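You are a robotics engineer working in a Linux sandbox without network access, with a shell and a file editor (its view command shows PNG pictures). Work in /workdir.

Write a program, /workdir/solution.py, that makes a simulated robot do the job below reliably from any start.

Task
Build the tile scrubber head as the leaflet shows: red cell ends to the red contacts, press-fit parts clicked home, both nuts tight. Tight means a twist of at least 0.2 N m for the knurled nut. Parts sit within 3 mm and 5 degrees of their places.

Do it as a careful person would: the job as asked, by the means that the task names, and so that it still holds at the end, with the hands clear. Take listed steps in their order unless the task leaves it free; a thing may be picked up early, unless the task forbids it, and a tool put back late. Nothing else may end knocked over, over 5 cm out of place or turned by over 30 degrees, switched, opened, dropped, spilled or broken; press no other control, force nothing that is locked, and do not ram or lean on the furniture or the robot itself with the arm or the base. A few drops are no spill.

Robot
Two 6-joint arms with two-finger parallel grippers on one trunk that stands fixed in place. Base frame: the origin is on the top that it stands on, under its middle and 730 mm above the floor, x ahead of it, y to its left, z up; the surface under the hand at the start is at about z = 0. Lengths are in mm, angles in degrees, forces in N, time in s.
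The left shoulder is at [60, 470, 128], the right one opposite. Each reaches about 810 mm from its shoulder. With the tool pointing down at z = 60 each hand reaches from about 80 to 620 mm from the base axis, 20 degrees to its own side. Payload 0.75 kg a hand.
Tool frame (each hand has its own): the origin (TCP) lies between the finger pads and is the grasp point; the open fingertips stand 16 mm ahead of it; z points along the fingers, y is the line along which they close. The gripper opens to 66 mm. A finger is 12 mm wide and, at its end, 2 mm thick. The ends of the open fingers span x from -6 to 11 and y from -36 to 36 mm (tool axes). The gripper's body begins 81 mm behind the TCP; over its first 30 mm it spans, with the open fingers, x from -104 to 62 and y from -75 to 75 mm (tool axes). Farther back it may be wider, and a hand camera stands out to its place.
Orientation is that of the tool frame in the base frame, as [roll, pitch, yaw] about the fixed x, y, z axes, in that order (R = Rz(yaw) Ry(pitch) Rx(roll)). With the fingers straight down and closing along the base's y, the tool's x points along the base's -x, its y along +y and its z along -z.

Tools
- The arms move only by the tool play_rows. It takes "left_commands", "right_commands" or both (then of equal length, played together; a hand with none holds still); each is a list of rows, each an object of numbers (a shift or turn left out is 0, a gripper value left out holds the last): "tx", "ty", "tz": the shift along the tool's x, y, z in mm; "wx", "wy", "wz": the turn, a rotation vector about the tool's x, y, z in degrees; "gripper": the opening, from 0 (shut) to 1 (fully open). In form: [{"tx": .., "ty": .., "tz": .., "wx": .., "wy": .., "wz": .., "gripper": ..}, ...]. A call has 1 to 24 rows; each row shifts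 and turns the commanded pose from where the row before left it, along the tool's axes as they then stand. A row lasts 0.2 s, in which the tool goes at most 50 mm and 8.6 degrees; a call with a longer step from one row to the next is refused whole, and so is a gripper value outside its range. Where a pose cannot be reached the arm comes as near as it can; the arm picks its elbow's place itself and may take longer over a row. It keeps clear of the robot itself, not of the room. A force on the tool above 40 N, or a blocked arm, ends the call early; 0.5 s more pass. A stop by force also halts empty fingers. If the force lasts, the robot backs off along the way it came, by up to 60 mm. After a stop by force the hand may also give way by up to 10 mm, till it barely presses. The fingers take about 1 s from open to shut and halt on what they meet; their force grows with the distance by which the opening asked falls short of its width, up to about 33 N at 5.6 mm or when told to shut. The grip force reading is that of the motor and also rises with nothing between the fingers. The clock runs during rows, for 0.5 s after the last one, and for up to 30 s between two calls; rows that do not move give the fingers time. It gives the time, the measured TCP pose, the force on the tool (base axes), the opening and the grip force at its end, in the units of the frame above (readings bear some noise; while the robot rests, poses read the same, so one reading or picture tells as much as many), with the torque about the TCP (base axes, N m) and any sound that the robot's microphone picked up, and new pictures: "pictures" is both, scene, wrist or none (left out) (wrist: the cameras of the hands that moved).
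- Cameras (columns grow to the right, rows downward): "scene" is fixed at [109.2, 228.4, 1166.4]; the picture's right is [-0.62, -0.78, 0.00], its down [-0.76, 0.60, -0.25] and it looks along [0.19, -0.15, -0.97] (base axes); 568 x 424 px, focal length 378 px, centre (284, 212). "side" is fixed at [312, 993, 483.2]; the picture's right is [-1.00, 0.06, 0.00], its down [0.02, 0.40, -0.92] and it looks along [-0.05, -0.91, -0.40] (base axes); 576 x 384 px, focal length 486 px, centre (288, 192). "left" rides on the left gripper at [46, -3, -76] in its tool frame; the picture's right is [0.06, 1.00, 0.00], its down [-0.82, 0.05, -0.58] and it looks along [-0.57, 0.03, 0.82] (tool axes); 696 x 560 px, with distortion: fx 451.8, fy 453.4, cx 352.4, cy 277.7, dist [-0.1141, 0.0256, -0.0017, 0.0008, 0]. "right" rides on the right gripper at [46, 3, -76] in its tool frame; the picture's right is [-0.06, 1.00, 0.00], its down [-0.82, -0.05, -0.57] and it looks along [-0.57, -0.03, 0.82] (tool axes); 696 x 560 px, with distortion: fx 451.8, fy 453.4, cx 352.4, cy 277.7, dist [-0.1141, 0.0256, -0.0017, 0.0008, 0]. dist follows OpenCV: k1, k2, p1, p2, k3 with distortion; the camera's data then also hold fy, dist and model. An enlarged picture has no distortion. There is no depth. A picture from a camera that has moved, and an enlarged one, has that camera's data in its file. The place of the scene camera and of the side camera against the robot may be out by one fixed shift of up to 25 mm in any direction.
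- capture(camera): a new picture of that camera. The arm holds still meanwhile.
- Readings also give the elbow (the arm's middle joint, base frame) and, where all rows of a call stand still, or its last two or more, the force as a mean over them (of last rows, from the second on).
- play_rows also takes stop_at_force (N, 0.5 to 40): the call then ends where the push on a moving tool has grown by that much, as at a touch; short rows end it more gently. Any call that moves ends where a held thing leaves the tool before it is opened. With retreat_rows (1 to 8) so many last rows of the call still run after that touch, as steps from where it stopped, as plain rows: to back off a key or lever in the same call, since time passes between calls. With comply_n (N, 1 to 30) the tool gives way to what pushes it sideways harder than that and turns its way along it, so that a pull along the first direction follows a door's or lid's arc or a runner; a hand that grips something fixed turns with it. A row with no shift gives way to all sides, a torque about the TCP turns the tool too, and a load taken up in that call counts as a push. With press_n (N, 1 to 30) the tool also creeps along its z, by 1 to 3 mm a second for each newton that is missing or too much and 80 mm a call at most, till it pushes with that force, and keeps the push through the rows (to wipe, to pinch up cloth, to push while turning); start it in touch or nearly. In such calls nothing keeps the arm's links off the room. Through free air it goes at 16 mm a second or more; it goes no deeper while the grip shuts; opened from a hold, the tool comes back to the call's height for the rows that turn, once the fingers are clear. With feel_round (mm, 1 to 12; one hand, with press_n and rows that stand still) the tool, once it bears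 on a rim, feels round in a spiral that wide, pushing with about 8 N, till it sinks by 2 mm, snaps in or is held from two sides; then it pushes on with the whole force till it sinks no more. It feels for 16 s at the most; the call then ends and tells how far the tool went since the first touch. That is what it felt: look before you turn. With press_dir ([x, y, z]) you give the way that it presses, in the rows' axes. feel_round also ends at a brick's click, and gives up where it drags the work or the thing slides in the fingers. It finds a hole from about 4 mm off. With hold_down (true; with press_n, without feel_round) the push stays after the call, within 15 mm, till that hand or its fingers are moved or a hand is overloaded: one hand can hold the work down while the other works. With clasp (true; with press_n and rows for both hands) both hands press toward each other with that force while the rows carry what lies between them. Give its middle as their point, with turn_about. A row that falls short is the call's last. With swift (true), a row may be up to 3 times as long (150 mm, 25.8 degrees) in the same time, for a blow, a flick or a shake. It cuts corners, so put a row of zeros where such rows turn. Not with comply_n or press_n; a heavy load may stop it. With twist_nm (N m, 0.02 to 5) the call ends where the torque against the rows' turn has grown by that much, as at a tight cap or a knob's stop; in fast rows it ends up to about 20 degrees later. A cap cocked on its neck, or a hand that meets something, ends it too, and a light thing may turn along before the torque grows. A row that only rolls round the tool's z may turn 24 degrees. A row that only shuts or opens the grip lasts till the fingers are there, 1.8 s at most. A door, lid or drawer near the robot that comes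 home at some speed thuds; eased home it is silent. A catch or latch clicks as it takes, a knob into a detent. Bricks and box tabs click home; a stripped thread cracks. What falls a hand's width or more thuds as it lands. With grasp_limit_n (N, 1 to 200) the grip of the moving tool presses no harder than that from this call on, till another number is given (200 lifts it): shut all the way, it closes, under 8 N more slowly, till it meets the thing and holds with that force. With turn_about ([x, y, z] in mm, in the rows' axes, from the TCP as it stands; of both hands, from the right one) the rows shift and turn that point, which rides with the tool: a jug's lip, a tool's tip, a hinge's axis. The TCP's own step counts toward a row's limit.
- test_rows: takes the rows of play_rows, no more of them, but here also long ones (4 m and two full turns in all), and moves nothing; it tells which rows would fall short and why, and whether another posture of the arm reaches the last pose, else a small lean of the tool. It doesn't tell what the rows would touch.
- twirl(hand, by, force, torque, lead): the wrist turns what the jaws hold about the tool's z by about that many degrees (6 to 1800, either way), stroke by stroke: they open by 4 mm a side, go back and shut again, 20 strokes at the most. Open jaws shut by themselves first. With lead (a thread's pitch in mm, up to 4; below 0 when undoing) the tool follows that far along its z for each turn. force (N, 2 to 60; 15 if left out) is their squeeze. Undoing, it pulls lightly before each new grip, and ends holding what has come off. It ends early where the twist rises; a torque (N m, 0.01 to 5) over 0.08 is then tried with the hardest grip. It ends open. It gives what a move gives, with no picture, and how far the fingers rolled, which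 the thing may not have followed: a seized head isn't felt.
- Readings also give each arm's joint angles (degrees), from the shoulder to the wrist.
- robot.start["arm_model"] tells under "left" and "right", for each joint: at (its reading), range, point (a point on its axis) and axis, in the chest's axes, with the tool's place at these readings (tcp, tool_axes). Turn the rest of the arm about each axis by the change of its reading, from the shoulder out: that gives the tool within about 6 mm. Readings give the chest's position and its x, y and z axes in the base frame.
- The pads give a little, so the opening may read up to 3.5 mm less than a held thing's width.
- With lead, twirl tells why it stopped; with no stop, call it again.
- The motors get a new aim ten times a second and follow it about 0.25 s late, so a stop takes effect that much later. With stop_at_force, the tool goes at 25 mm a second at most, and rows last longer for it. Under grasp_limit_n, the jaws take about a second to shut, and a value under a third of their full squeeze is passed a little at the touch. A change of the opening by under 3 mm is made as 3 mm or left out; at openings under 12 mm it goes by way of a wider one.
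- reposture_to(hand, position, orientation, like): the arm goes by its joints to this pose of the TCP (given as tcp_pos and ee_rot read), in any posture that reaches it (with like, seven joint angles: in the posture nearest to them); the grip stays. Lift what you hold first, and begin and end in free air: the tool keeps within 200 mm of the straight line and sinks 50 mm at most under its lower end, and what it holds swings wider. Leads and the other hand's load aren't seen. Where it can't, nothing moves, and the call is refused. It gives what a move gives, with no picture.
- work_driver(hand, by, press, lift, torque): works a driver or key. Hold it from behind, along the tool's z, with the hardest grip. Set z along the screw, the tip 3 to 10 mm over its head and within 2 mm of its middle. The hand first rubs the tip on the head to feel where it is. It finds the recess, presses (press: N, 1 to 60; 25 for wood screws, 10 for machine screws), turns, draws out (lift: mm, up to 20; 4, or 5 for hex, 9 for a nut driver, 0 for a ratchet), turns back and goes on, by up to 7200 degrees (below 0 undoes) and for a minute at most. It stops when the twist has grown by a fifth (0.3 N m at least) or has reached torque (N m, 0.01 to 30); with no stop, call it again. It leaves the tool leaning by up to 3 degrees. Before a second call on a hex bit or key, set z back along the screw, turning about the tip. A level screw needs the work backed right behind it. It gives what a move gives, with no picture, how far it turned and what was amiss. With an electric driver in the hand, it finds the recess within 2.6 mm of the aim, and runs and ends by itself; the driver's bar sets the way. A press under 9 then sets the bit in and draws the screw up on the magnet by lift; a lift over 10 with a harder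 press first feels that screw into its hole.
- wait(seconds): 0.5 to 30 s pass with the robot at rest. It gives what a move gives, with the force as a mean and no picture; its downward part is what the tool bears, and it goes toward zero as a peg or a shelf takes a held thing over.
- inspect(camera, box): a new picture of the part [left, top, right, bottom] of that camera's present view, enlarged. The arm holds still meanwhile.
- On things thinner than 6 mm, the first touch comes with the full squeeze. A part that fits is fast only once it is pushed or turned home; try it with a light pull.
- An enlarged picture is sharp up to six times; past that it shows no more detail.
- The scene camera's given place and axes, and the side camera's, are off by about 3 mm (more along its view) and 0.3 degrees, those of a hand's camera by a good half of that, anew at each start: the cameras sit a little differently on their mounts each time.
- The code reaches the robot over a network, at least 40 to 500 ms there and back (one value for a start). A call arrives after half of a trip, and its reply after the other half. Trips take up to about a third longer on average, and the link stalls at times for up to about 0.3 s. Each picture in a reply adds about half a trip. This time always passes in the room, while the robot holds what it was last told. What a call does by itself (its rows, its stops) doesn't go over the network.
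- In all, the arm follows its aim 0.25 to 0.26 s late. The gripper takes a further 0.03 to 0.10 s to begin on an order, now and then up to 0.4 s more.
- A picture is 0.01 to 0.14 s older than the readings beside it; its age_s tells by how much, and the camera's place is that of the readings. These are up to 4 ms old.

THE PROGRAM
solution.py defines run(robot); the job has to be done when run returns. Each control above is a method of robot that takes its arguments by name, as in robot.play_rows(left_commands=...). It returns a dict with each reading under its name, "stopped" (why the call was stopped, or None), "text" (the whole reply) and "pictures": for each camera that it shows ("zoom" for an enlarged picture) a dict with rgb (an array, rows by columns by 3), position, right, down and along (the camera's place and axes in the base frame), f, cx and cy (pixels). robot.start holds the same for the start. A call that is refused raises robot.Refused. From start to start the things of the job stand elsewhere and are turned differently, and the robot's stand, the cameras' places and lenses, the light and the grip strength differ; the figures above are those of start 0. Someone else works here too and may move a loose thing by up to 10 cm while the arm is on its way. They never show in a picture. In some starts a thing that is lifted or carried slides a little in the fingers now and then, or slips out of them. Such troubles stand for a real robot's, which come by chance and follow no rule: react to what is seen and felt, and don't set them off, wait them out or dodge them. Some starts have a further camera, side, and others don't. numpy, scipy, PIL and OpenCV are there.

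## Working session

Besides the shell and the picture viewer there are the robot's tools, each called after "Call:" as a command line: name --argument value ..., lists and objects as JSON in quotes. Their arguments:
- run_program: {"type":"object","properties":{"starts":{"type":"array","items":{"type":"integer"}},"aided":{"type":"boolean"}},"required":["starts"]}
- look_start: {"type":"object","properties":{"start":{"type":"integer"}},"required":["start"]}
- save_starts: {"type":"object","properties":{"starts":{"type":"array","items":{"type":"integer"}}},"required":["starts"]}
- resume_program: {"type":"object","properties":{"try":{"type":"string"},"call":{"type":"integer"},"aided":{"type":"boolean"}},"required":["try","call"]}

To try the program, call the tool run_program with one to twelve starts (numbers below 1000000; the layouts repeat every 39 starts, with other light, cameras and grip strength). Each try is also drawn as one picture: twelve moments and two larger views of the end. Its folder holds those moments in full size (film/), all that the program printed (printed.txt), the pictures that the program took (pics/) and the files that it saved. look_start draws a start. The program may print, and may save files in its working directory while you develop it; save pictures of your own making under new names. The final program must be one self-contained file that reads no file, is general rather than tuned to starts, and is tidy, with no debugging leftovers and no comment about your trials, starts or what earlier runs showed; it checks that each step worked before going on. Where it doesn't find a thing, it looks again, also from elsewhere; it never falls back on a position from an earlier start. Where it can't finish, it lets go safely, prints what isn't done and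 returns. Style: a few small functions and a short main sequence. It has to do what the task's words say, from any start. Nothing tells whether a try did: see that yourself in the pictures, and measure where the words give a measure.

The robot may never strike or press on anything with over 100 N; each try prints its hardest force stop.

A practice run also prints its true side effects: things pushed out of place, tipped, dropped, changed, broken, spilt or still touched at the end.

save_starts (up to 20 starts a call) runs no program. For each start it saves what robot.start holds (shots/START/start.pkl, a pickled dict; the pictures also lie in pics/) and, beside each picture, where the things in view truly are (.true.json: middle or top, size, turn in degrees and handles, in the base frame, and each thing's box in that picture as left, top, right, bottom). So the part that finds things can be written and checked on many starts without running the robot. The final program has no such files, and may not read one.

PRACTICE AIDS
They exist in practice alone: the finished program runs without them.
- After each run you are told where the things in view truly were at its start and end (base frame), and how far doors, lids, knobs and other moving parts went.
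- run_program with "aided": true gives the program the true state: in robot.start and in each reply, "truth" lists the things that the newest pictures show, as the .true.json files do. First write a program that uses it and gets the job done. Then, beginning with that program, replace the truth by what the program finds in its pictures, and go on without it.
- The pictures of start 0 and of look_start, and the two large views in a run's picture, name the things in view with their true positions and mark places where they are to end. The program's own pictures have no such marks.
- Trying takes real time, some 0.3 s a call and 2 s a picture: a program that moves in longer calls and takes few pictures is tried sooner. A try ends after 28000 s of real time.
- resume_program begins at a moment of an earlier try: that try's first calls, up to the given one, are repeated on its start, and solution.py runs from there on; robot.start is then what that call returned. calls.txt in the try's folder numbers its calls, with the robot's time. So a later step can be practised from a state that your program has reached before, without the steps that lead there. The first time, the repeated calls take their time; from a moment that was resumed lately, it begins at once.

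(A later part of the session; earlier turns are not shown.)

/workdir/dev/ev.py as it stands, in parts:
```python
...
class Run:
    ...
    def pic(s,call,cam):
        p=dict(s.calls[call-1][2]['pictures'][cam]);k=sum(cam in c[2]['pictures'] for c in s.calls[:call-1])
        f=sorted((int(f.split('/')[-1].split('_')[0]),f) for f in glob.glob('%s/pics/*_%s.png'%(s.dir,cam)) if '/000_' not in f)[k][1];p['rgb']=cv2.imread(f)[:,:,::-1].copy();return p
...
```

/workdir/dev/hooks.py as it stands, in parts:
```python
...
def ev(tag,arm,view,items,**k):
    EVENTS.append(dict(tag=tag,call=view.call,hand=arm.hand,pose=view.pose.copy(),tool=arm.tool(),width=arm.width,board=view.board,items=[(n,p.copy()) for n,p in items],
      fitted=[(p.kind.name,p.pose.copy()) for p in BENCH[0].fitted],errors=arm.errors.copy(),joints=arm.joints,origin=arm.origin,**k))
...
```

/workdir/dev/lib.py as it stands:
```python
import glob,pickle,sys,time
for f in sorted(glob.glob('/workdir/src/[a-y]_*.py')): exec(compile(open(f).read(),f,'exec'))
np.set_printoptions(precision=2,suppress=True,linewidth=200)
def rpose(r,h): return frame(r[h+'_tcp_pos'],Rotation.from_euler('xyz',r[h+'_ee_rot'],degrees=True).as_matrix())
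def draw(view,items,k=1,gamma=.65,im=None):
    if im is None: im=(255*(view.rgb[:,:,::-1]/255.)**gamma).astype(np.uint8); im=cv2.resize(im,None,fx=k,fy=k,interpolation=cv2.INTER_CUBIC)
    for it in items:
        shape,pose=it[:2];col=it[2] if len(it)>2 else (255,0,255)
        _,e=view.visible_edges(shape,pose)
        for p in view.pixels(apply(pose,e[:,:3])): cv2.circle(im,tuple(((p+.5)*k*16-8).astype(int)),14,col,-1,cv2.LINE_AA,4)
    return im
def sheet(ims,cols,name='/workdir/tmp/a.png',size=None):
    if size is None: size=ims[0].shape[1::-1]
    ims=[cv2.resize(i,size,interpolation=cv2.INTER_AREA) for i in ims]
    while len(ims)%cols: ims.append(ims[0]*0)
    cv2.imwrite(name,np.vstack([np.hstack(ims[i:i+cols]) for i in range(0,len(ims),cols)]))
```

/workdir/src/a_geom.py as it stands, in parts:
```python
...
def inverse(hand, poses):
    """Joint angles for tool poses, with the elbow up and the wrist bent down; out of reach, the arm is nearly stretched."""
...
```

```bash
cd /workdir && sed -i "1s/.*/M=__name__;__name__='x';exec(open('\/workdir\/dev\/ev.py').read());__name__=M/" tmp/jd.py && python3 tmp/jd.py 011:0 16 128 | cut -c1-200
```

```text
16 l t26.4 n24 q [54. 16. 80. -0. 70.  0.] aim-q [-0.2  -0.03 -0.59  0.11 -0.19 -0.25] dq [-44.29  31.43 -26.22  -0.02 -21.01  90.13]
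17 l t27.3 n1 q [54. 16. 79. -0. 71.  0.] aim-q [-0.2  -0.26 -0.46  0.08 -0.28 -0.15] dq [ 0.01  0.24 -0.13  0.02  0.09 -0.1 ]
18 l t31.3 n13 q [ 60.  24.  69. -23.  76. -61.] aim-q [ 0.18 -0.3  -0.68 -0.32  0.05 -0.16] dq [  5.46   7.36 -10.18 -22.97   5.49 -60.96]
19 l t32.2 n1 q [ 60.  24.  69. -23.  76. -61.] aim-q [ 0.16 -0.33 -0.62 -0.28  0.04  0.04] dq [ 0.02  0.02 -0.06 -0.05  0.01 -0.2 ]
20 l t37.8 n23 q [49. 21. 72. 21. 74. 62.] aim-q [-0.2  -2.57  0.11  0.55 -0.15  0.06] dq [-11.17  -2.25   2.93  43.66  -2.29 122.93]
21 l t38.7 n1 q [49. 21. 72. 21. 74. 62.] aim-q [-0.16 -2.48  0.09  0.41 -0.18  0.08] dq [-0.04 -0.09  0.02  0.14  0.03 -0.02]
22 l t44.7 n24 q [ 84. -11.  96.   6.  86. -44.] aim-q [ 0.23 -1.68  0.15 -0.17  0.26 -0.34] dq [  35.09  -32.16   23.75  -14.28   12.38 -106.4 ]
23 l t47.3 n9 q [ 99. -18. 106.   0.  91. -90.] aim-q [ 0.35 -1.43  0.03 -0.18  0.55  0.11] dq [ 14.99  -7.24  10.3   -6.2    4.88 -46.12]
24 r t53.0 n24 q [55. 18. 77.  0. 71.  0.] aim-q [-0.22  0.09 -0.73 -0.05 -0.16 -0.01] dq [-43.71  33.12 -28.59   0.04 -20.13  89.87]
25 r t54.0 n1 q [55. 18. 77.  0. 71.  0.] aim-q [-0.22  0.04 -0.71 -0.05 -0.13 -0.01] dq [ 0.    0.05 -0.02 -0.   -0.03  0.  ]
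26 r t58.0 n13 q [45. 28. 63. 17. 81. 61.] aim-q [-0.12 -0.29 -0.87  0.3   0.08  0.14] dq [-10.21  10.11 -13.9   17.12  10.01  60.82]
27 r t59.0 n1 q [45. 28. 63. 17. 81. 61.] aim-q [-0.1  -0.32 -0.78  0.25  0.1   0.15] dq [-0.02  0.03 -0.09  0.05 -0.03 -0.01]
28 r t64.7 n24 q [ 65.  26.  66. -26.  79. -64.] aim-q [ 0.19 -2.46 -0.02 -0.42 -0.12  0.04] dq [  20.49   -2.06    2.35  -43.37   -1.69 -125.05]
29 r t65.7 n1 q [ 65.  26.  66. -26.  80. -64.] aim-q [ 0.18 -2.45 -0.   -0.42 -0.15  0.04] dq [ 0.01 -0.01 -0.02  0.    0.03 -0.  ]
30 r t70.7 n17 q [ 99. -18. 106.  -0.  92. -90.] aim-q [ 0.07 -1.45  0.28  0.27  0.1  -0.26] dq [ 33.7  -43.7   40.24  25.95  12.01 -25.78]
31 l t76.4 n24 q [49. 24. 67. -1. 87. 29.] aim-q [-0.24 -0.28 -0.7   0.15 -0.32  0.31] dq [-49.8   41.7  -39.    -1.33  -4.27 119.12]
32 l t78.7 n8 q [34. 39. 56. -1. 85. 64.] aim-q [-0.15 -0.21 -0.52  0.07 -0.01  0.  ] dq [-14.82  14.97 -11.6   -0.23  -1.56  35.35]
33 l t79.7 n1 q [34. 39. 56. -1. 85. 64.] aim-q [-0.11 -0.2  -0.58  0.03  0.13  0.04] dq [-0.03 -0.01  0.06  0.04 -0.14 -0.04]
34 l t82.0 n5 q [34. 40. 63. -1. 76. 63.] aim-q [-0.19 -0.09 -0.08  0.12 -0.07 -0.46] dq [-0.07  1.67  7.67  0.67 -8.69 -1.42]
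35 l t83.0 n1 q [34. 40. 63. -1. 76. 63.] aim-q [-0.13 -0.1  -0.18  0.03 -0.01 -0.39] dq [-0.05  0.01  0.09  0.09 -0.06 -0.07]
36 l t85.3 n7 q [34. 41. 62. -1. 77. 62.] aim-q [ 0.04 -0.55  0.55  0.21 -0.57 -0.39] dq [-0.    0.83 -1.29 -0.46  0.68 -0.1 ]
37 l t86.5 n2 q [34. 41. 64. -1. 74. 62.] aim-q [-0.19 -0.29 -0.2   0.2  -0.   -0.09] dq [-0.13  0.07  2.21 -0.   -2.74 -0.29]
38 l t88.6 n7 q [34. 41. 63. -1. 75. 62.] aim-q [ 0.04 -0.54  0.49  0.14 -0.69 -0.13] dq [ 0.09  0.3  -1.13  0.05  0.97  0.26]
39 l t90.4 n1 q [34. 42. 63. -1. 75. 62.] aim-q [ 0.07 -0.68  0.33  0.1  -0.51 -0.1 ] dq [-0.02  0.15  0.17  0.04 -0.18 -0.03]
40 l t92.3 n6 q [34. 40. 61. -1. 79. 62.] aim-q [ 0.06 -2.83 -0.7   0.06  0.21 -0.17] dq [ 0.   -1.16 -2.06  0.1   3.49  0.03]
41 l t93.3 n1 q [34. 40. 61. -1. 79. 62.] aim-q [ 0.06 -2.88 -0.48  0.06  0.04 -0.17] dq [-0.    0.06 -0.22  0.    0.16 -0.  ]
42 l t99.1 n24 q [ 63.  32.  60.   1.  76. -50.] aim-q [ 0.04 -0.29 -0.04  0.25 -0.29 -0.63] dq [  28.63   -8.18   -0.8     1.92   -2.66 -112.62]
43 l t102.2 n12 q [  76.   43.   60.    2.   75. -104.] aim-q [ 0.22 -0.24  0.    0.02 -0.23  0.09] dq [ 13.22  10.89  -0.12   1.17  -1.21 -53.72]
44 l t103.2 n1 q [  76.   43.   60.    2.   75. -104.] aim-q [ 0.24 -0.46  0.03 -0.04 -0.26  0.13] dq [-0.02  0.22 -0.03  0.05  0.03 -0.03]
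45 l t105.5 n7 q [  76.   44.   63.    1.   74. -103.] aim-q [ 0.23 -0.32 -0.19  0.1  -0.18 -0.15] dq [ 0.45  0.14  2.46 -1.01 -1.11  0.72]
46 l t107.7 n7 q [  76.   44.   62.    1.   74. -103.] aim-q [ 0.19 -0.41  0.    0.15 -0.08 -0.16] dq [ 0.08  0.08 -0.89 -0.02 -0.01 -0.1 ]
47 l t109.4 n5 q [  76.   44.   62.    1.   73. -103.] aim-q [ 0.15 -0.24  0.36  0.1  -0.67 -0.15] dq [ 0.02  0.44  0.32  0.11 -0.73 -0.12]
48 l t110.6 n2 q [  76.   44.   62.    1.   73. -104.] aim-q [ 0.05 -1.55 -0.33 -0.02  0.01  0.15] dq [-0.01  0.02 -0.14 -0.05  0.31 -0.09]
49 l t111.8 n1 q [  76.   44.   62.    1.   73. -104.] aim-q [ 0.05 -1.5  -0.35  0.08  0.01  0.12] dq [ 0.   -0.05  0.02 -0.1  -0.    0.03]
50 l t113.7 n5 q [  76.   43.   61.    1.   76. -103.] aim-q [ 0.04 -2.76 -1.13 -0.06  0.51  0.3 ] dq [ 0.   -0.97 -1.21 -0.03  2.69  0.06]
51 l t117.0 n13 q [ 99. -19. 106.  -0.  92. -90.] aim-q [ 0.39 -1.15  0.02 -0.07  0.16  0.26] dq [ 22.5  -61.59  45.33  -1.42  15.59  13.48]
52 r t120.1 n11 q [  54.   43.   67.   30.  103. -131.] aim-q [-0.19 -0.14 -1.    0.41  0.22 -0.24] dq [-45.28  60.72 -39.05  30.6   11.72 -40.96]
53 r t121.1 n1 q [  54.   43.   67.   30.  103. -131.] aim-q [-0.18 -0.21 -0.83  0.33  0.23 -0.23] dq [-0.01  0.07 -0.16  0.09 -0.02 -0.01]
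54 r t123.2 n4 q [  54.   43.   66.   31.  103. -131.] aim-q [-0.08 -2.28 -0.73  0.14  0.15 -0.  ] dq [-0.11 -0.   -0.26  0.22  0.17  0.24]
55 r t125.2 n6 q [  57.   41.   76.   31.   94. -135.] aim-q [ 0.15 -0.58  0.18  0.27 -0.2  -0.12] dq [ 3.04 -2.07  9.37  0.19 -9.5  -4.11]
56 r t126.2 n1 q [  57.   41.   76.   31.   94. -135.] aim-q [ 0.15 -0.61  0.04  0.21 -0.12 -0.03] dq [-0.    0.03  0.15  0.06 -0.08 -0.09]
57 r t128.5 n7 q [  56.   43.   76.   31.   94. -134.] aim-q [ 0.13 -0.17  0.03  0.12 -0.06 -0.01] dq [-0.28  2.73  0.67  0.13 -0.22  0.37]
58 r t130.6 n7 q [  56.   43.   77.   31.   94. -134.] aim-q [ 0.11 -0.28 -0.12  0.23  0.05 -0.26] dq [ 0.02 -0.89  0.06  0.06  0.08  0.35]
59 r t132.0 n3 q [  56.   43.   77.   32.   93. -135.] aim-q [-0.22 -0.33  0.05  0.39 -0.23 -0.12] dq [ 0.01  0.81  0.01  0.36 -0.75 -1.14]
60 r t133.3 n1 q [  56.   43.   77.   32.   93. -135.] aim-q [-0.2  -0.32 -0.02  0.11 -0.06 -0.08] dq [-0.02 -0.01  0.06  0.27 -0.18 -0.03]
61 r t135.3 n6 q [  56.   41.   76.   32.   95. -133.] aim-q [-0.17 -2.35 -0.75  0.26  0.61  0.14] dq [-0.04 -2.36 -0.88  0.22  2.37  1.78]
62 r t136.3 n1 q [  56.   41.   76.   32.   95. -133.] aim-q [-0.18 -2.38 -0.63  0.3   0.49  0.15] dq [ 0.01  0.03 -0.12 -0.04  0.12 -0.02]
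63 r t142.2 n24 q [ 92.  16. 120. -72.  44. -68.] aim-q [-0.19  0.34  0.2  -0.55 -0.37  0.37] dq [  35.19  -25.54   44.42 -103.74  -51.18   64.98]
64 r t143.2 n1 q [ 92.  16. 120. -72.  44. -68.] aim-q [-0.2   0.21  0.13 -0.42 -0.41  0.14] dq [ 0.02  0.13  0.06 -0.13  0.04  0.23]
65 r t145.5 n7 q [ 91.  17. 120. -73.  43. -68.] aim-q [ 0.05 -0.14  0.35 -0.3  -0.21 -0.01] dq [-0.69  1.35  0.   -0.8  -1.08  0.59]
66 r t147.2 n5 q [ 91.  18. 121. -74.  43. -66.] aim-q [ 0.11  0.01  0.3  -0.68 -0.31  0.32] dq [ 0.06  1.1   0.52 -1.55 -0.47  2.02]
67 r t148.4 n2 q [ 91.  18. 121. -74.  42. -67.] aim-q [-0.15 -1.22 -0.28 -0.5   0.29  0.84] dq [ 0.01  0.02  0.06  0.38 -0.08 -0.95]
68 r t149.5 n1 q [ 91.  18. 121. -74.  43. -66.] aim-q [-0.04 -1.23 -0.23 -0.51  0.18  0.59] dq [-0.11  0.01 -0.05  0.    0.11  0.25]
69 r t151.4 n5 q [ 91.  15. 120. -70.  44. -72.] aim-q [-0.09 -1.9  -0.67 -0.17  0.5   0.22] dq [-0.05 -3.26 -0.74  4.03  1.5  -5.49]
70 r t154.4 n11 q [ 99. -18. 106.  -0.  92. -90.] aim-q [ 0.22 -1.4  -0.7   0.48  0.09 -0.18] dq [  7.91 -32.83 -13.9   69.45  47.49 -18.33]
71 l t159.3 n20 q [77. 42. 52. -1. 86. 18.] aim-q [-0.05  0.22 -1.84 -0.04  0.29  0.06] dq [-21.41  60.58 -54.06  -1.    -5.76 108.19]
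72 l t160.2 n1 q [77. 42. 52. -1. 86. 18.] aim-q [-0.05  0.23 -1.85 -0.01  0.39  0.04] dq [ 0.01 -0.    0.01 -0.03 -0.1   0.01]
73 l t162.6 n5 q [77. 44. 59. -1. 78. 17.] aim-q [-0.03 -0.36 -0.2   0.1  -0.07 -0.05] dq [-0.04  1.63  6.71  0.36 -8.16 -0.75]
74 l t163.6 n1 q [77. 44. 59. -1. 77. 17.] aim-q [-0.04 -0.31 -0.41  0.1   0.09 -0.06] dq [ 0.01 -0.05  0.21 -0.   -0.16  0.02]
75 l t165.3 n4 q [77. 44. 60. -1. 76. 18.] aim-q [ 0.   -0.28  0.32 -0.28 -0.55  0.16] dq [-0.04  0.74  0.82 -0.23 -1.91  0.24]
76 l t167.5 n7 q [77. 44. 61. -1. 75. 17.] aim-q [ 0.3  -0.33 -0.33 -0.21  0.07  0.61] dq [ 0.02 -0.08  1.07 -0.1  -0.98 -0.54]
77 l t169.7 n7 q [77. 44. 60. -1. 75. 18.] aim-q [ 0.19 -0.27  0.22 -0.05 -0.27  0.16] dq [ 0.12 -0.15 -0.88 -0.13  0.67  0.74]
78 l t171.8 n7 q [77. 44. 60. -1. 75. 18.] aim-q [ 0.35 -0.41 -0.09 -0.17 -0.43  0.23] dq [-0.24  0.15  0.58  0.25  0.03 -0.3 ]
79 l t173.2 n1 q [77. 44. 60. -1. 75. 18.] aim-q [ 0.23 -0.46 -0.05 -0.01 -0.25  0.07] dq [ 0.12  0.05 -0.03 -0.16 -0.17  0.16]
80 l t175.2 n6 q [77. 44. 58. -1. 79. 18.] aim-q [ 0.23 -3.2  -0.35 -0.13  0.16  0.12] dq [ 0.08 -0.72 -2.69 -0.02  3.63  0.11]
81 l t176.1 n1 q [77. 43. 58. -1. 79. 18.] aim-q [ 0.21 -3.04 -0.17 -0.07  0.01  0.09] dq [ 0.02 -0.17 -0.18 -0.06  0.16  0.03]
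82 l t181.9 n24 q [ 47.  30.  56.   1.  83. 130.] aim-q [-0.06 -0.69 -0.89  0.04  0.25  0.25] dq [-30.5  -13.21  -1.94   1.92   4.47 112.24]
83 l t183.4 n4 q [ 45.  40.  56.   1.  83. 136.] aim-q [ 0.18  0.08 -0.86  0.1   0.33  0.19] dq [-1.73  9.3  -0.12  0.02  0.12  5.52]
84 l t184.4 n1 q [ 45.  40.  56.   1.  83. 136.] aim-q [ 0.15 -0.08 -0.9   0.17  0.33  0.16] dq [ 0.03  0.17  0.04 -0.07  0.    0.03]
85 l t186.8 n7 q [ 46.  40.  57.  -0.  81. 136.] aim-q [ 0.28 -0.32  0.1   0.04 -0.25 -0.18] dq [ 0.47  0.5   1.56 -0.57 -2.19 -0.07]
86 l t189.0 n7 q [ 46.  40.  57.  -0.  82. 136.] aim-q [ 0.18 -0.43  0.32  0.02 -0.55 -0.07] dq [ 0.   -0.06 -0.2  -0.07  0.47 -0.09]
87 l t191.2 n7 q [ 46.  40.  57.  -0.  81. 136.] aim-q [ 0.21 -0.25  0.02  0.19 -0.07 -0.2 ] dq [-0.12 -0.3   0.45 -0.22 -0.65  0.22]
88 l t193.5 n7 q [ 46.  40.  57.  -0.  82. 136.] aim-q [ 0.13 -0.56  0.18  0.14 -0.39 -0.2 ] dq [ 0.07  0.4  -0.31  0.15  0.61 -0.06]
89 l t194.5 n1 q [ 46.  40.  57.   0.  82. 136.] aim-q [ 0.14 -0.59  0.18 -0.14 -0.37 -0.05] dq [-0.01  0.02 -0.01  0.29 -0.02 -0.15]
90 l t196.8 n7 q [ 45.  40.  57.   0.  82. 136.] aim-q [ 0.19 -0.51  0.43  0.12 -0.4  -0.32] dq [-0.18 -0.31 -0.22 -0.09 -0.1   0.44]
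91 l t198.9 n7 q [ 45.  40.  57.   0.  81. 136.] aim-q [ 0.28 -0.47  0.18 -0.06 -0.34 -0.14] dq [-0.06 -0.05  0.46  0.15 -0.12 -0.28]
92 l t201.1 n7 q [ 46.  40.  58.  -0.  81. 136.] aim-q [ 0.27 -0.14 -0.18  0.1  -0.09 -0.25] dq [ 0.08 -0.3   0.24 -0.29 -0.22  0.22]
93 l t203.3 n7 q [ 46.  40.  57.  -0.  82. 136.] aim-q [ 0.23 -0.26  0.14  0.09 -0.21 -0.35] dq [ 0.06  0.37 -0.59  0.07  0.29  0.05]
94 l t204.3 n1 q [ 46.  40.  57.  -0.  82. 136.] aim-q [ 0.19 -0.29  0.1   0.16 -0.22 -0.39] dq [ 0.03  0.02  0.03 -0.07  0.01  0.04]
95 l t206.4 n6 q [ 46.  41.  57.  -0.  81. 136.] aim-q [ 0.22  0.48 -0.16  0.14  0.05  0.06] dq [ 0.02  0.5   0.24 -0.06 -0.25 -0.38]
96 l t207.3 n1 q [ 46.  41.  57.  -0.  81. 136.] aim-q [ 0.24  0.42 -0.05  0.07 -0.07  0.2 ] dq [-0.03  0.06 -0.11  0.07  0.12 -0.14]
97 l t209.2 n5 q [ 46.  40.  58.  -0.  80. 135.] aim-q [ 0.21  0.32 -0.05  0.16 -0.29 -0.18] dq [ 0.03 -0.2   1.33 -0.07 -1.49 -0.16]
98 l t210.2 n1 q [ 46.  40.  59.  -0.  80. 135.] aim-q [ 0.18  0.36 -0.16  0.23 -0.15 -0.23] dq [ 0.03 -0.04  0.1  -0.07 -0.14  0.05]
99 l t211.6 n3 q [ 46.  40.  59.  -0.  80. 135.] aim-q [ 0.24  0.7   0.55  0.07 -0.16 -0.21] dq [-0.    0.    0.01  0.   -0.02 -0.1 ]
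100 l t212.6 n1 q [ 46.  40.  59.  -0.  80. 135.] aim-q [ 0.25  0.68  0.5   0.07 -0.09 -0.2 ] dq [-0.02  0.02  0.05  0.   -0.06 -0.01]
101 l t214.1 n3 q [ 46.  40.  59.  -0.  79. 135.] aim-q [ 0.23  1.55  0.5   0.05  0.48 -0.02] dq [ 0.   -0.05  0.53  0.01 -0.63 -0.29]
102 l t215.1 n1 q [ 46.  40.  59.  -0.  79. 135.] aim-q [ 0.21  1.5   0.58  0.12  0.37 -0.05] dq [ 0.02  0.04 -0.08 -0.07  0.11  0.03]
104 l t218.2 n2 q [ 46.  40.  60.  -0.  79. 135.] aim-q [ 0.07 -1.33 -0.44 -0.11  0.06 -0.13] dq [ 0.02 -0.08  0.02 -0.    0.2   0.01]
105 l t220.4 n7 q [ 46.  39.  55.  -1.  85. 135.] aim-q [-0.05 -2.76 -0.11  0.03 -0.19 -0.27] dq [ 0.13 -0.78 -4.82 -0.15  5.89  0.4 ]
106 l t222.0 n4 q [ 46.  39.  56.  -0.  83. 135.] aim-q [-0.04  0.59  0.09  0.14 -0.29  0.68] dq [-0.17 -0.07  0.82  0.07 -1.25  0.04]
107 l t222.9 n1 q [ 46.  39.  56.  -0.  83. 135.] aim-q [-0.01  0.56  0.09  0.07 -0.34  0.61] dq [-0.03  0.03 -0.01  0.07  0.04  0.07]
108 l t225.5 n7 q [ 45.  39.  58.  -0.  81. 136.] aim-q [ 0.34  0.68  0.19  0.51 -0.89 -0.1 ] dq [-0.29 -0.11  2.53  0.27 -2.56  0.29]
109 l t227.6 n7 q [ 45.  39.  58.   0.  81. 135.] aim-q [ 0.44  0.95  0.26  0.4  -0.99  0.15] dq [-0.05 -0.04  0.01  0.37 -0.34 -0.39]
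110 l t229.8 n7 q [ 45.  39.  58.   0.  80. 136.] aim-q [ 0.38  1.16  0.28  0.49 -0.88  0.02] dq [ 0.15  0.05  0.04 -0.08 -0.31  0.27]
111 l t231.9 n7 q [ 46.  39.  58.   0.  80. 136.] aim-q [ 0.3   0.94  0.26  0.34 -0.72 -0.26] dq [ 0.07  0.44  0.06  0.21 -0.16  0.23]
112 l t232.9 n1 q [ 46.  39.  58.   0.  80. 136.] aim-q [ 0.29  0.94  0.17  0.34 -0.62 -0.16] dq [ 0.01  0.    0.1   0.   -0.1  -0.09]
113 l t235.4 n7 q [ 46.  40.  58.   0.  80. 136.] aim-q [ 0.3   0.77  0.33  0.1  -0.53 -0.28] dq [ 0.04  0.27 -0.5  -0.15  0.38  0.16]
114 l t237.6 n7 q [ 46.  40.  58.  -0.  80. 136.] aim-q [ 0.16  0.72 -0.21  0.26 -0.1  -0.45] dq [ 0.13 -0.09  0.58 -0.36 -0.27  0.08]
115 l t239.7 n7 q [ 46.  40.  58.   0.  81. 136.] aim-q [ 0.09  0.54  0.16  0.16 -0.37 -0.33] dq [-0.03  0.1  -0.73  0.15  0.63 -0.26]
116 l t241.9 n7 q [ 46.  40.  58.   0.  81. 136.] aim-q [ 0.07  0.6   0.23  0.03 -0.51 -0.22] dq [-0.06 -0.21  0.08  0.07  0.05 -0.07]
117 l t242.8 n1 q [ 46.  40.  58.   0.  81. 136.] aim-q [ 0.07  0.62  0.11  0.03 -0.42 -0.22] dq [ 0.   -0.02  0.12  0.   -0.1  -0.  ]
118 l t245.3 n7 q [ 46.  40.  58.   0.  81. 135.] aim-q [ 0.03  0.66  0.25 -0.04 -0.56 -0.04] dq [-0.02  0.02 -0.12  0.    0.1  -0.12]
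119 l t247.4 n7 q [ 46.  40.  57.  -0.  81. 136.] aim-q [-0.05  0.69  1.05  0.03 -1.09 -0.26] dq [ 0.05  0.01 -0.76 -0.16  0.47  0.38]
120 l t249.6 n7 q [ 46.  40.  58.  -0.  81. 136.] aim-q [-0.01  0.72  0.61  0.2  -0.76 -0.37] dq [-0.12  0.    1.01 -0.14 -0.73 -0.  ]
121 l t251.8 n7 q [ 45.  39.  58.  -0.  80. 136.] aim-q [ 0.06  0.85  0.35  0.32 -0.63 -0.43] dq [-0.05 -0.1   0.12  0.   -0.02 -0.05]
122 l t252.8 n1 q [ 45.  39.  58.  -0.  80. 136.] aim-q [ 0.09  0.91  0.24  0.25 -0.5  -0.29] dq [-0.03 -0.06  0.12  0.07 -0.12 -0.14]
123 l t255.3 n7 q [ 45.  39.  58.   0.  80. 136.] aim-q [ 0.09  0.65  0.63  0.14 -0.7  -0.4 ] dq [-0.08  0.02 -0.01  0.57 -0.3  -0.17]
124 l t257.5 n7 q [ 45.  39.  59.   0.  80. 135.] aim-q [ 0.29  0.79  0.2   0.27 -0.61 -0.36] dq [-0.17 -0.24  0.56 -0.21 -0.1  -0.04]
125 l t259.7 n7 q [ 45.  39.  58.   0.  80. 135.] aim-q [ 0.22  0.74  0.35  0.19 -0.44 -0.34] dq [ 0.23  0.11 -0.41  0.14 -0.12  0.01]
126 l t261.9 n7 q [ 45.  39.  59.   0.  80. 135.] aim-q [ 0.16  0.7   0.17  0.29 -0.2  -0.29] dq [ 0.05  0.03  0.21 -0.14 -0.1  -0.03]
127 l t262.8 n1 q [ 45.  39.  59.   0.  80. 135.] aim-q [ 0.16  0.7   0.17  0.29 -0.2  -0.29] dq [0. 0. 0. 0. 0. 0.]
128 l t265.1 n6 q [ 45.  39.  59.   0.  80. 135.] aim-q [ 0.23  1.71  0.26  0.12 -0.28 -0.13] dq [-0.05  0.04 -0.04  0.15 -0.01 -0.18]
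```

```bash
cd /workdir && cat > tmp/a.py <<'E'
__name__='x';exec(open('/workdir/tmp/jd.py').read())
R=Run('011:0')
for c in list(range(82,103)):
    r=R.calls[c-1][2]
    print(c,r['left_tcp_pos'],r['left_ee_rot'],r['left_joint angles'],inverse('left',rpose(r,'left')),r.get('left_elbow'))
print(R.calls[83][2]['text'][:1500]);print(R.calls[83][2]['pictures']);print(R.calls[83][2].keys())
E
python3 tmp/a.py | cut -c1-420
```

```text
82 [426.8, 74.1, 181.9] [-172.1, -7.4, -97.3] [46.9, 30.4, 0.0, 55.5, 0.7, 83.3, 130.1] [ 46.96  30.26  55.63   0.6   83.31 130.16] [199.0, 322.0, 356.8]
83 [439.7, 84.1, 94.6] [-179.4, -1.5, -89.5] [45.2, 39.6, 0.0, 55.5, 0.6, 83.3, 135.6] [ 45.24  39.56  55.51   0.62  83.43 135.68] [226.9, 302.1, 320.9]
84 [439.5, 84.3, 92.8] [-179.5, -1.3, -89.5] [45.2, 39.8, 0.0, 55.5, 0.6, 83.3, 135.6] [ 45.26  39.73  55.55   0.55  83.44 135.71] [226.8, 301.0, 320.0]
85 [438.4, 81.9, 80.0] [-179.0, -1.0, -90.1] [45.7, 40.3, 0.0, 57.0, 0.0, 81.2, 135.6] [ 45.73  40.23  57.11  -0.02  81.24 135.64] [227.1, 298.1, 317.7]
86 [438.0, 82.6, 81.6] [-179.1, -0.8, -90.2] [45.7, 40.3, 0.0, 56.8, -0.1, 81.6, 135.5] [ 45.73  40.17  56.92  -0.08  81.72 135.55] [227.3, 298.9, 317.9]
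87 [439.8, 83.5, 82.1] [-178.6, -1.0, -89.9] [45.6, 40.0, 0.0, 57.3, -0.3, 81.0, 135.7] [ 45.61  39.87  57.37  -0.31  81.07 135.77] [227.1, 300.1, 320.0]
88 [438.1, 83.5, 79.9] [-179.2, -0.6, -90.0] [45.7, 40.4, 0.0, 57.0, -0.1, 81.6, 135.7] [ 45.69  40.27  57.06  -0.15  81.68 135.71] [227.1, 297.9, 318.1]
89 [437.5, 82.8, 79.7] [-179.4, -0.8, -90.1] [45.7, 40.4, 0.0, 57.0, 0.1, 81.6, 135.5] [ 45.68  40.29  57.05   0.13  81.66 135.56] [228.1, 298.0, 317.9]
90 [440.0, 83.1, 83.8] [-178.9, -1.2, -89.5] [45.5, 40.1, 0.0, 56.8, 0.1, 81.4, 135.9] [ 45.5   39.98  56.83   0.04  81.56 136.01] [226.9, 300.0, 318.8]
91 [439.0, 84.1, 81.9] [-179.2, -1.1, -89.7] [45.5, 40.1, 0.0, 57.2, 0.2, 81.4, 135.7] [ 45.44  39.93  57.29   0.2   81.44 135.73] [226.9, 300.0, 318.8]
92 [439.2, 84.3, 83.5] [-178.8, -1.1, -89.6] [45.5, 39.7, 0.0, 57.5, 0.0, 81.1, 135.9] [ 45.52  39.63  57.53  -0.1   81.22 135.95] [225.9, 301.2, 321.1]
93 [439.4, 82.9, 83.1] [-178.9, -1.1, -89.6] [45.6, 40.1, 0.0, 56.8, 0.0, 81.5, 135.9] [ 45.59  40.    56.94  -0.03  81.51 136.  ] [227.2, 299.0, 318.8]
94 [439.2, 83.0, 82.7] [-178.9, -1.0, -89.6] [45.6, 40.1, 0.0, 56.8, 0.0, 81.5, 135.9] [ 45.62  40.02  56.97  -0.1   81.52 136.04] [227.2, 299.0, 318.8]
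95 [438.8, 83.4, 76.7] [-179.2, -0.6, -90.0] [45.6, 40.6, 0.0, 57.2, -0.1, 81.2, 135.6] [ 45.64  40.52  57.22  -0.15  81.27 135.67] [227.9, 298.0, 316.9]
96 [438.8, 83.4, 76.7] [-179.3, -0.6, -90.1] [45.6, 40.6, 0.0, 57.1, -0.1, 81.3, 135.5] [ 45.61  40.58  57.1   -0.08  81.39 135.53] [227.9, 298.0, 316.9]
97 [438.6, 83.6, 71.7] [-179.0, -0.8, -90.3] [45.6, 40.5, 0.0, 58.4, -0.2, 79.8, 135.3] [ 45.64  40.38  58.44  -0.15  79.91 135.37] [227.9, 298.1, 317.9]
98 [438.6, 83.5, 71.5] [-178.9, -0.8, -90.3] [45.6, 40.5, 0.0, 58.4, -0.2, 79.8, 135.3] [ 45.67  40.35  58.54  -0.22  79.77 135.42] [227.9, 298.1, 317.9]
99 [438.6, 83.5, 71.4] [-178.9, -0.8, -90.4] [45.6, 40.5, 0.0, 58.5, -0.2, 79.7, 135.2] [ 45.67  40.35  58.55  -0.22  79.75 135.32] [227.9, 298.1, 317.9]
100 [438.7, 83.6, 71.0] [-178.9, -0.8, -90.4] [45.6, 40.5, 0.0, 58.5, -0.2, 79.7, 135.2] [ 45.66  40.37  58.6   -0.22  79.69 135.3 ] [227.9, 298.1, 317.9]
101 [438.6, 83.6, 68.7] [-178.8, -0.9, -90.7] [45.7, 40.4, 0.0, 59.1, -0.2, 79.0, 135.0] [ 45.66  40.32  59.14  -0.22  79.06 135.01] [228.0, 299.0, 317.9]
102 [438.6, 83.7, 68.7] [-178.8, -0.8, -90.7] [45.7, 40.4, 0.0, 59.1, -0.3, 79.0, 135.0] [ 45.68  40.36  59.06  -0.29  79.17 135.04] [227.1, 298.9, 318.1]
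time: 184.4
left_tcp_pos: [439.5, 84.3, 92.8]
left_ee_rot: [-179.5, -1.3, -89.5]
left_contact_force: [-8.4, 7.7, 0.5]
left_mean force: [-8.08, 7.45, -0.04]
left_moment: [-0.11, -0.2, 0.03]
left_gripper_width: 12.7
left_finger_force: 33.3
left_joint angles: [45.2, 39.8, 0.0, 55.5, 0.6, 83.3, 135.6]
left_elbow: [226.8, 301.0, 320.0]
right_tcp_pos: [18.7, -207.7, 247.4]
right_ee_rot: [-178.9, 0.0, 9.1]
right_contact_force: [-1.0, 2.4, -0.4]
right_mean force: [-0.55, 2.69, -0.33]
right_moment: [0.06, -0.03, -0.02]
right_gripper_width: 30.9
right_finger_force: 0.1
right_joint angles: [99.0, -18.3, 0.0, 105.3, -0.1, 91.9, -90.2]
right_elbow: [66.0, -507.1, 431.8]
left joints allow a turn about the tool's z of: [310.0, -40.0]
chest position: [0.2, -0.1, 128.1]
chest axes: [[1.0, 0.0, 0.0], [0.0, 1.0, 0.0], [0.0, 0.0, 1.0]]
{'left': {'position': array([442.8,  38.9, 169.7]), 'right': array([-1.  , -0.07, -0.01]), 'down': array([-0.06,  0.83,  0.56]), 'along': array([-0.03,  0.55, -0.83]), 'f': 451.8, 'cx': 352.4, 'cy': 277.7, 'fy': 453.4, 'dist': array([-0.11,  0.03, -0.  ,  0.  ,  0.  ]), 'model': 'radial', 'age_s': 0.045}}
dict_keys(['stopped', 'text', 'time', 'left_tcp_pos', 'left_ee_rot', 'left_contact_force', 'left_mean force', 'left_moment', 'left_gripper_width', 'left_finger_force', 'left_joint angles', 'left_elbow', 'right_tcp_pos', 'right_ee_rot', 'right_contact_force', 'right_mean force', 'right_moment', 'right_gripper_width', 'right_finger_force', 'right_joint angles', 'right_elbow', "left joints allow a turn about the tool's 
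```

```bash
cd /workdir && cut -c1-330 runs/011_start5/trace.txt | sed -n 8,70p; ls runs/011_start5 runs/011_start5/film; cat runs/011_start5/calls.txt | sed -n 1,4p | cut -c1-200
```

```text
  24   61.9 PART control module [ 44. -55.  25.] cpu 12
  26   66.0   sight control module True T m0.80 s0.78 tilt 0 [131.7 -67.6  13. ] moved [ 2.8  2.2 -0.1] arm [0.8 0.4 0.9 0.3 0.  0.1]
  26   66.0  grip right w34 tooltilt 15 q [  47.   53.   43.  -14.   74. -133.]
  28   69.3   sight control module True  m0.91 s0.80 tilt 0 [131.4 -67.8  12.9] moved [-0.3 -0.2 -0.1] arm [-0.3  0.2 -0.2  0.1  0.1 -0.1]
  30   73.0   settle n1 [ 0.7  0.2  0.8  0.1 -0.2 -0.4]
  31   74.3   fingers 0 -> 32.9 tip [132.3 -67.5  14.7]
  33   77.2   hold s0.81 slid [ 0.2 -0.   0.1 -0.3  0.4  0.3] at [130.1 -66.8  20.5] ax [-0.2  0.5] F [ 0.  -0.8 -8.3] w32.9
  33   77.2  place SEAT tooltilt 15 q [  54.   38.   64.  -16.   68. -123.]
  35   81.0   register True s0.59 [-0.6 -0.3 -1.2 -0.2  0.   0. ]
  35   81.0   hold s0.74 slid [ 0.1  0.  -0.2  0.1 -0.   0.1] at [ 42.6 -55.7  42.5] ax [0.2 0.2] F [ -5.7 -10.2  -0.2] w32.9
  38   87.5   settle n3 [ 0.  -0.4  0.5  0.  -0.  -0.1]
  39   88.4   register True s0.58 [-0.3 -0.2 -0.4 -0.1  0.1 -0. ]
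  39   88.4   hold s0.73 slid [ 0.1  0.  -0.  -0.   0.1 -0. ] at [ 43.5 -55.   37.1] ax [-0.2 -0.1] F [-0.9 -0.2  4.1] w32.9
  43   97.0   settle n4 [-0.9 -0.6 -1.8 -0.  -0.1  0. ]
  44   97.9   register True s0.57 [-0.5  0.1 -0.5 -0.   0.1 -0. ]
  44   97.9   hold s0.74 slid [ 0.1  0.  -0.1 -0.   0.   0. ] at [ 43.  -55.1  35.6] ax [-0.2 -0.1] F [-5.8 -7.9  1.1] w32.9
  46  102.3   settle n2 [-0.4 -0.3  0.1  0.  -0.2 -0.3]
  47  103.2   register True s0.58 [-0.1 -0.1 -0.3 -0.1  0.  -0. ]
  47  103.2   hold s0.76 slid [-0.   0.   0.1 -0.  -0.  -0. ] at [ 43.8 -55.2  37.6] ax [-0.4 -0.3] F [2.  2.6 4.9] w32.9
  49  106.2   register True s0.57 [ 0.2  0.1 -0.1 -0.  -0.1  0.2]
  49  106.2   hold s0.74 slid [-0.  -0.   0.1 -0.1  0.  -0.1] at [ 44.  -55.6  31.5] ax [-0.2  0.5] F [-10.1 -13.8   4.3] w32.9
  51  109.0   register True s0.57 [-0.1  0.1 -0.3 -0.   0.1  0.1]
  51  109.0   hold s0.73 slid [-0.   0.1 -0.   0.1 -0.1  0.1] at [ 44.  -54.9  28.8] ax [-0.1  0.2] F [ 4.3  6.5 14.7] w32.9
  53  111.3   register True s0.57 [-0.2 -0.  -0.1 -0.   0.  -0. ]
  53  111.3   hold s0.72 slid [ 0. -0.  0. -0.  0. -0.] at [ 44.  -54.9  28.8] ax [-0.3  0.3] F [-3.3 -4.6  9. ] w32.9
  55  113.8   register True s0.55 [-0.  -0.   0.3 -0.   0.   0.1]
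  55  113.8   hold s0.72 slid [ 0.  -0.1 -0.2 -0.3 -0.2 -0.1] at [ 43.9 -55.2  25.4] ax [-0.  1.] F [ 4.4  5.  14.5] w32.9
  57  116.5   register True s0.55 [-0.1  0.2 -0.2  0.   0.   0.1]
  57  116.5   hold s0.70 slid [ 0.   0.1 -0.2  0.  -0.1 -0.1] at [ 43.8 -55.3  24.2] ax [-0.   1.1] F [ 8.   8.2 24.9] w32.9
  59  119.0   fingers 40 -> 39.7 tip [ 44.3 -54.7  39.3]
  61  121.8   register True s0.59 [ 0.6 -0.3 -0.5 -0.   0.  -0. ]
  61  121.8   SEATED s0.76 [ 0.  -0.4 -1.  -1.  -0.1  1. ]
  61  121.8 PART knurled nut [-56.    0.   59.9] cpu 15
  64  131.7   sight knurled nut True T m1.26 s0.68 tilt 0 [-142.  -124.5    7.1] moved [ 0.2 -2.6  0.1] arm [-0.3 -0.4 -1.4 -0.2  0.1 -0. ]
  64  131.7  grip right w26 tooltilt 0 q [ 63.  17. 105.  -3.  57.  80.]
  67  136.5   sight knurled nut True  m1.42 s0.69 tilt 0 [-141.6 -125.1    7. ] moved [ 0.4 -0.6 -0.1] arm [-0.3 -0.1 -0.3  0.1  0.1 -0. ]
  68  137.8   fingers 36 -> 35.7 tip [-142.6 -124.    17.1]
  70  140.4   fingers 0 -> 24.3 tip [-140.6 -126.     4.5]
  72  143.4   hold s0.60 slid [-0.2 -0.  -0.4  0.1 -0.1 -0. ] at [-140.4 -126.3   24.5] ax [0.  0.2] F [-1.4  0.  -9.5] w24.3
  72  143.4  place SEAT tooltilt 0 q [ 62.  44.  47.  -3.  87. -74.]
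  74  150.0   register True s0.61 [ 0.4 -0.2  0.4  0.1  0.   0.1]
  74  150.0   hold s0.65 slid [ 0.2  0.1 -0.5 -0.1  0.4  0. ] at [-58.   -1.4  85.5] ax [0.6 0.7] F [-4.  -5.6  1.6] w24.3
  78  158.8   settle n4 [-0.3 -0.  -0.9  0.   0.3  0.1]
  79  159.7   register True s0.58 [ 0.5 -0.2  0.3  0.1  0.  -0. ]
  79  159.7   hold s0.65 slid [ 0.2  0.  -0.1 -0.1  0.6  0. ] at [-55.8  -0.2  77.4] ax [-0.3  0. ] F [13.9 25.7  2.7] w24.1
  81  162.9   register True s0.58 [-0.1 -0.   0.2  0.1  0.1 -0.1]
  81  162.9   hold s0.67 slid [-0.1 -0.1  0.4 -0.   0.1  0. ] at [-54.9  -1.1  70.7] ax [-0.4  0.7] F [-1.3 -4.4  6.3] w24.1
  82  193.2 STOPPED the grip shut on nothing
  82  193.2 TWIRL time: 193.2 | left_tcp_pos: [17.9, 211.0, 245.4] | left_ee_rot: [178.9, -0.2, -9.6] | left_contact_force: [-0.1, 0.0, -0.3] | left_mean force: [-0.11, -0.26, 0.16] | left_moment: [0.02, 0.01, 0.0] | left_gripper_width: 65.9 | left_finger_force: 0.0 | left_joint angles: [99.3, -19.0, 0.0, 106.3, -0.2, 91.6, -90.
  84  196.4 STOPPED the jaws are shut, and hold nothing
  84  196.4 TWIRL time: 196.4 | left_tcp_pos: [17.9, 211.0, 245.4] | left_ee_rot: [178.9, -0.2, -9.6] | left_contact_force: [-0.6, 0.5, 0.1] | left_mean force: [0.01, -0.24, -0.01] | left_moment: [0.03, 0.01, 0.01] | left_gripper_width: 65.9 | left_finger_force: 0.0 | left_joint angles: [99.3, -19.0, 0.0, 106.3, -0.2, 91.6, -90.
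  86  199.6 STOPPED the jaws are shut, and hold nothing
  86  199.6 TWIRL time: 199.6 | left_tcp_pos: [17.9, 211.0, 245.4] | left_ee_rot: [178.9, -0.2, -9.6] | left_contact_force: [-0.3, -0.2, 0.4] | left_mean force: [0.03, -0.14, -0.17] | left_moment: [-0.01, 0.01, 0.03] | left_gripper_width: 65.9 | left_finger_force: 0.0 | left_joint angles: [99.3, -19.0, 0.0, 106.3, -0.2, 91.6, -9
  88  202.9 STOPPED the jaws are shut, and hold nothing
  88  202.9 TWIRL time: 202.9 | left_tcp_pos: [17.9, 211.0, 245.4] | left_ee_rot: [178.9, -0.2, -9.6] | left_contact_force: [-0.6, -0.2, -0.5] | left_mean force: [0.0, -0.15, 0.11] | left_moment: [-0.02, -0.02, 0.04] | left_gripper_width: 65.9 | left_finger_force: 0.1 | left_joint angles: [99.3, -19.0, 0.0, 106.3, -0.2, 91.6, -9
  90  206.1 STOPPED the jaws are shut, and hold nothing
  90  206.1 TWIRL time: 206.1 | left_tcp_pos: [17.9, 211.0, 245.4] | left_ee_rot: [178.9, -0.2, -9.6] | left_contact_force: [-0.4, 0.4, -0.7] | left_mean force: [-0.07, -0.31, -0.05] | left_moment: [0.06, 0.0, 0.02] | left_gripper_width: 65.9 | left_finger_force: 0.1 | left_joint angles: [99.3, -19.0, 0.0, 106.3, -0.2, 91.6, -90
  92  209.3 STOPPED the jaws are shut, and hold nothing
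  92  209.3 TWIRL time: 209.3 | left_tcp_pos: [17.9, 211.0, 245.4] | left_ee_rot: [178.9, -0.2, -9.6] | left_contact_force: [-0.1, 0.1, -0.2] | left_mean force: [-0.06, -0.02, -0.02] | left_moment: [-0.02, 0.01, -0.01] | left_gripper_width: 65.9 | left_finger_force: 0.0 | left_joint angles: [99.3, -19.0, 0.0, 106.3, -0.2, 91.6, 
  94  212.5 STOPPED the jaws are shut, and hold nothing
  94  212.5 TWIRL time: 212.5 | left_tcp_pos: [17.9, 211.0, 245.4] | left_ee_rot: [178.9, -0.2, -9.6] | left_contact_force: [0.3, -0.7, 0.4] | left_mean force: [0.21, -0.22, 0.13] | left_moment: [0.01, 0.0, 0.0] | left_gripper_width: 65.9 | left_finger_force: 0.1 | left_joint angles: [99.3, -19.0, 0.0, 106.3, -0.2, 91.6, -90.3] 
  96  215.8 STOPPED the jaws are shut, and hold nothing
  96  215.8 TWIRL time: 215.8 | left_tcp_pos: [17.9, 211.1, 245.4] | left_ee_rot: [178.9, -0.2, -9.6] | left_contact_force: [-0.5, 0.0, 0.2] | left_mean force: [-0.09, -0.15, 0.09] | left_moment: [0.0, -0.01, 0.02] | left_gripper_width: 65.9 | left_finger_force: 0.1 | left_joint angles: [99.3, -19.0, 0.0, 106.3, -0.2, 91.6, -90.
runs/011_start5:
calls.txt
film
film.png
log.pkl
pics
printed.txt
solution.py
trace.txt

runs/011_start5/film:
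00_0s.png
01_24s.png
02_35s.png
03_55s.png
04_74s.png
05_85s.png
06_102s.png
07_114s.png
08_136s.png
09_162s.png
10_204s.png
11_233s.png
1 3.0 s reposture_to
2 5.6 s reposture_to
3 5.8 s capture
4 6.4 s inspect
```

```bash
cd /workdir && cat > tmp/a.py <<'E'
__name__='x';exec(open('/workdir/tmp/jd.py').read())
R=Run('011:5')
for c in (79,81,82,83,84,98,99):
    r=R.calls[c-1][2]
    print(c,R.calls[c-1][0],{k:v for k,v in r.items() if not k.startswith(('left','chest','text','pictures','truth'))},[t for t in r.get('truth',[]) if 'nut' in t['name']])
E
python3 tmp/a.py | cut -c1-1300; python3 dev/ev.py 011:5:79,81,83,85 full 2>&1 | tail -3; python3 - <<'E'
__name__='x';exec(open('/workdir/dev/ev.py').read())
R=Run('011:5');ims=[R.pic(c,'right')['rgb'][:,:,::-1] for c in (79,81,83,85)]
sheet([(255*(i/255.)**.7).astype(np.uint8) for i in ims],2)
E
```

```text
79 play_rows {'stopped': None, 'time': 159.7, 'right_tcp_pos': [333.5, 14.9, 110.5], 'right_ee_rot': [-177.6, -2.0, -44.1], 'right_contact_force': [13.9, 25.7, 2.7], 'right_mean force': [14.67, 26.47, 2.95], 'right_moment': [-0.24, 0.25, -0.06], 'right_gripper_width': 24.1, 'right_finger_force': 32.5, 'right_joint angles': [61.5, 43.7, 0.0, 45.1, -2.7, 89.4, -74.5], 'right_elbow': [179.2, -249.9, 303.8], "right joints allow a turn about the tool's z of": [250.0, -100.0]} [{'name': 'knurled nut', 'centre': [265.0, 142.0, 24.0], 'size': [26.0, 26.0, 14.0], 'yaw': -90.0, 'tilt': 0, 'foot_top_z': [17.0, 31.0]}]
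81 play_rows {'stopped': None, 'time': 162.9, 'right_tcp_pos': [334.6, 13.9, 104.1], 'right_ee_rot': [-177.9, -2.5, -43.9], 'right_contact_force': [-1.3, -4.4, 6.3], 'right_mean force': [-2.19, -4.91, 6.45], 'right_moment': [-0.09, 0.04, -0.01], 'right_gripper_width': 24.1, 'right_finger_force': 33.4, 'right_joint angles': [61.5, 44.1, 0.0, 45.6, -3.0, 88.9, -74.6], 'right_elbow': [180.0, -249.2, 302.0], "right joints allow a turn about the tool's z of": [250.0, -100.0]} [{'name': 'knurled nut', 'centre': [265.0, 142.0, 24.0], 'size': [26.0, 26.0, 14.0], 'yaw': -90.0, 'tilt': 0, 'foot_top_z': [17.0, 31.0]}]
82 twirl {'stopped': 'the grip shut on nothing', 'time': 193.2, 'right_tcp_pos': [336.6, 10.8, 112.2], 'right_ee_rot': [177.7, 2.0, 111.9], 'right_contact_force': [-7.0, -12.1, -3.1], 'right_mean force': [-7.52, -13.29, -4.74], 'right_moment': [0.18, -0.21, -0.04], 'right_gripper_width': 0.0, 'right_finger_force': 0.1, 'right_joint angles': [61.1, 44.6, 0.0, 43.2, -2.9, 91.7, 129.0], 'right_elbow': [182.0, -248.1, 300.0], 'fingers rolled': 231.0, 'strokes': 3} [{'name': 'knurled nut', 'centre': [265.0, 142.0, 24.0], 'size': [26.0, 26.0, 14.0], 'yaw': -90.0, 'tilt': 0, 'foot_top_z': [17.0, 31.0]}]
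83 play_rows {'stopped': None, 'time': 194.1, 'right_tcp_pos': [336.7, 10.8, 112.4], 'right_ee_rot': [177.7, 2.0, 111.9], 'right_contact_force': [-5.7, -11.5, -3.4], 'right_mean force': [-6.53, -11.01, -3.87], 'right_moment': [0.16, -0.19, -0.02], 'right_gripper_width': 0.0, 'right_finger_force': 0.0, 'right_joint angles': [61.1, 44.6, 0.0, 43.2, -2.9, 91.7, 129.0], 'right_elbow': [182.0, -248.1, 300.0], "right joints allow a turn about the tool's z of": [40.0, -300.0]} [{'name': 'knurled nut', 'centre': [265.0, 142.0, 24.0], 'size': [26.0, 26.0, 14.0], 'yaw': -90.0, 'tilt': 0, 'foot_top_z': [17.0, 31.0]}]
84 twirl {'stopped': 'the jaws are shut, and hold nothing', 'time': 196.4, 'right_tcp_pos': [336.8, 10.9, 112.6], 'right_ee_rot': [177.7, 1.9, 111.9], 'right_contact_force': [-5.1, -8.5, -2.6], 'right_mean force': [-5.59, -9.52, -3.52], 'right_moment': [0.16, -0.17, 0.03], 'right_gripper_width': 0.0, 'right_finger_force': 0.1, 'right_joint angles': [61.1, 44.6, 0.0, 43.1, -2.9, 91.7, 129.0], 'right_elbow': [182.0, -248.1, 300.0], 'fingers rolled': 0.0, 'strokes': 0} [{'name': 'knurled nut', 'centre': [265.0, 142.0, 24.0], 'size': [26.0, 26.0, 14.0], 'yaw': -90.0, 'tilt': 0, 'foot_top_z': [17.0, 31.0]}]
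98 play_rows {'stopped': None, 'time': 218.9, 'right_tcp_pos': [336.4, 10.3, 133.7], 'right_ee_rot': [177.8, 2.4, 111.6], 'right_contact_force': [-13.7, -24.3, -6.6], 'right_moment': [0.37, -0.1, 0.08], 'right_gripper_width': 0.0, 'right_finger_force': 0.0, 'right_joint angles': [61.2, 45.6, 0.0, 37.2, -3.2, 97.1, 129.1], 'right_elbow': [182.9, -246.0, 295.0], "right joints allow a turn about the tool's z of": [40.0, -300.0]} [{'name': 'knurled nut', 'centre': [265.0, 142.0, 24.0], 'size': [26.0, 26.0, 14.0], 'yaw': -90.0, 'tilt': 0, 'foot_top_z': [17.0, 31.0]}]
99 play_rows {'stopped': None, 'time': 219.8, 'right_tcp_pos': [336.5, 10.5, 134.4], 'right_ee_rot': [177.8, 2.4, 111.6], 'right_contact_force': [-13.4, -25.2, -8.0], 'right_mean force': [-13.98, -25.62, -7.81], 'right_moment': [0.4, -0.08, 0.06], 'right_gripper_width': 0.0, 'right_finger_force': 0.0, 'right_joint angles': [61.3, 45.8, 0.0, 36.7, -3.3, 97.3, 129.1], 'right_elbow': [183.1, -245.0, 295.0], "right joints allow a turn about the tool's z of": [40.0, -300.0]} [{'name': 'knurled nut', 'centre': [265.0, 142.0, 24.0], 'size': [26.0, 26.0, 14.0], 'yaw': -90.0, 'tilt': 0, 'foot_top_z': [17.0, 31.0]}]
    e=E[-1];v=R.view(e);items=[(KINDS[n].shape,p) for n,p in e['items']]
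      ~^^^^
IndexError: list index out of range
```

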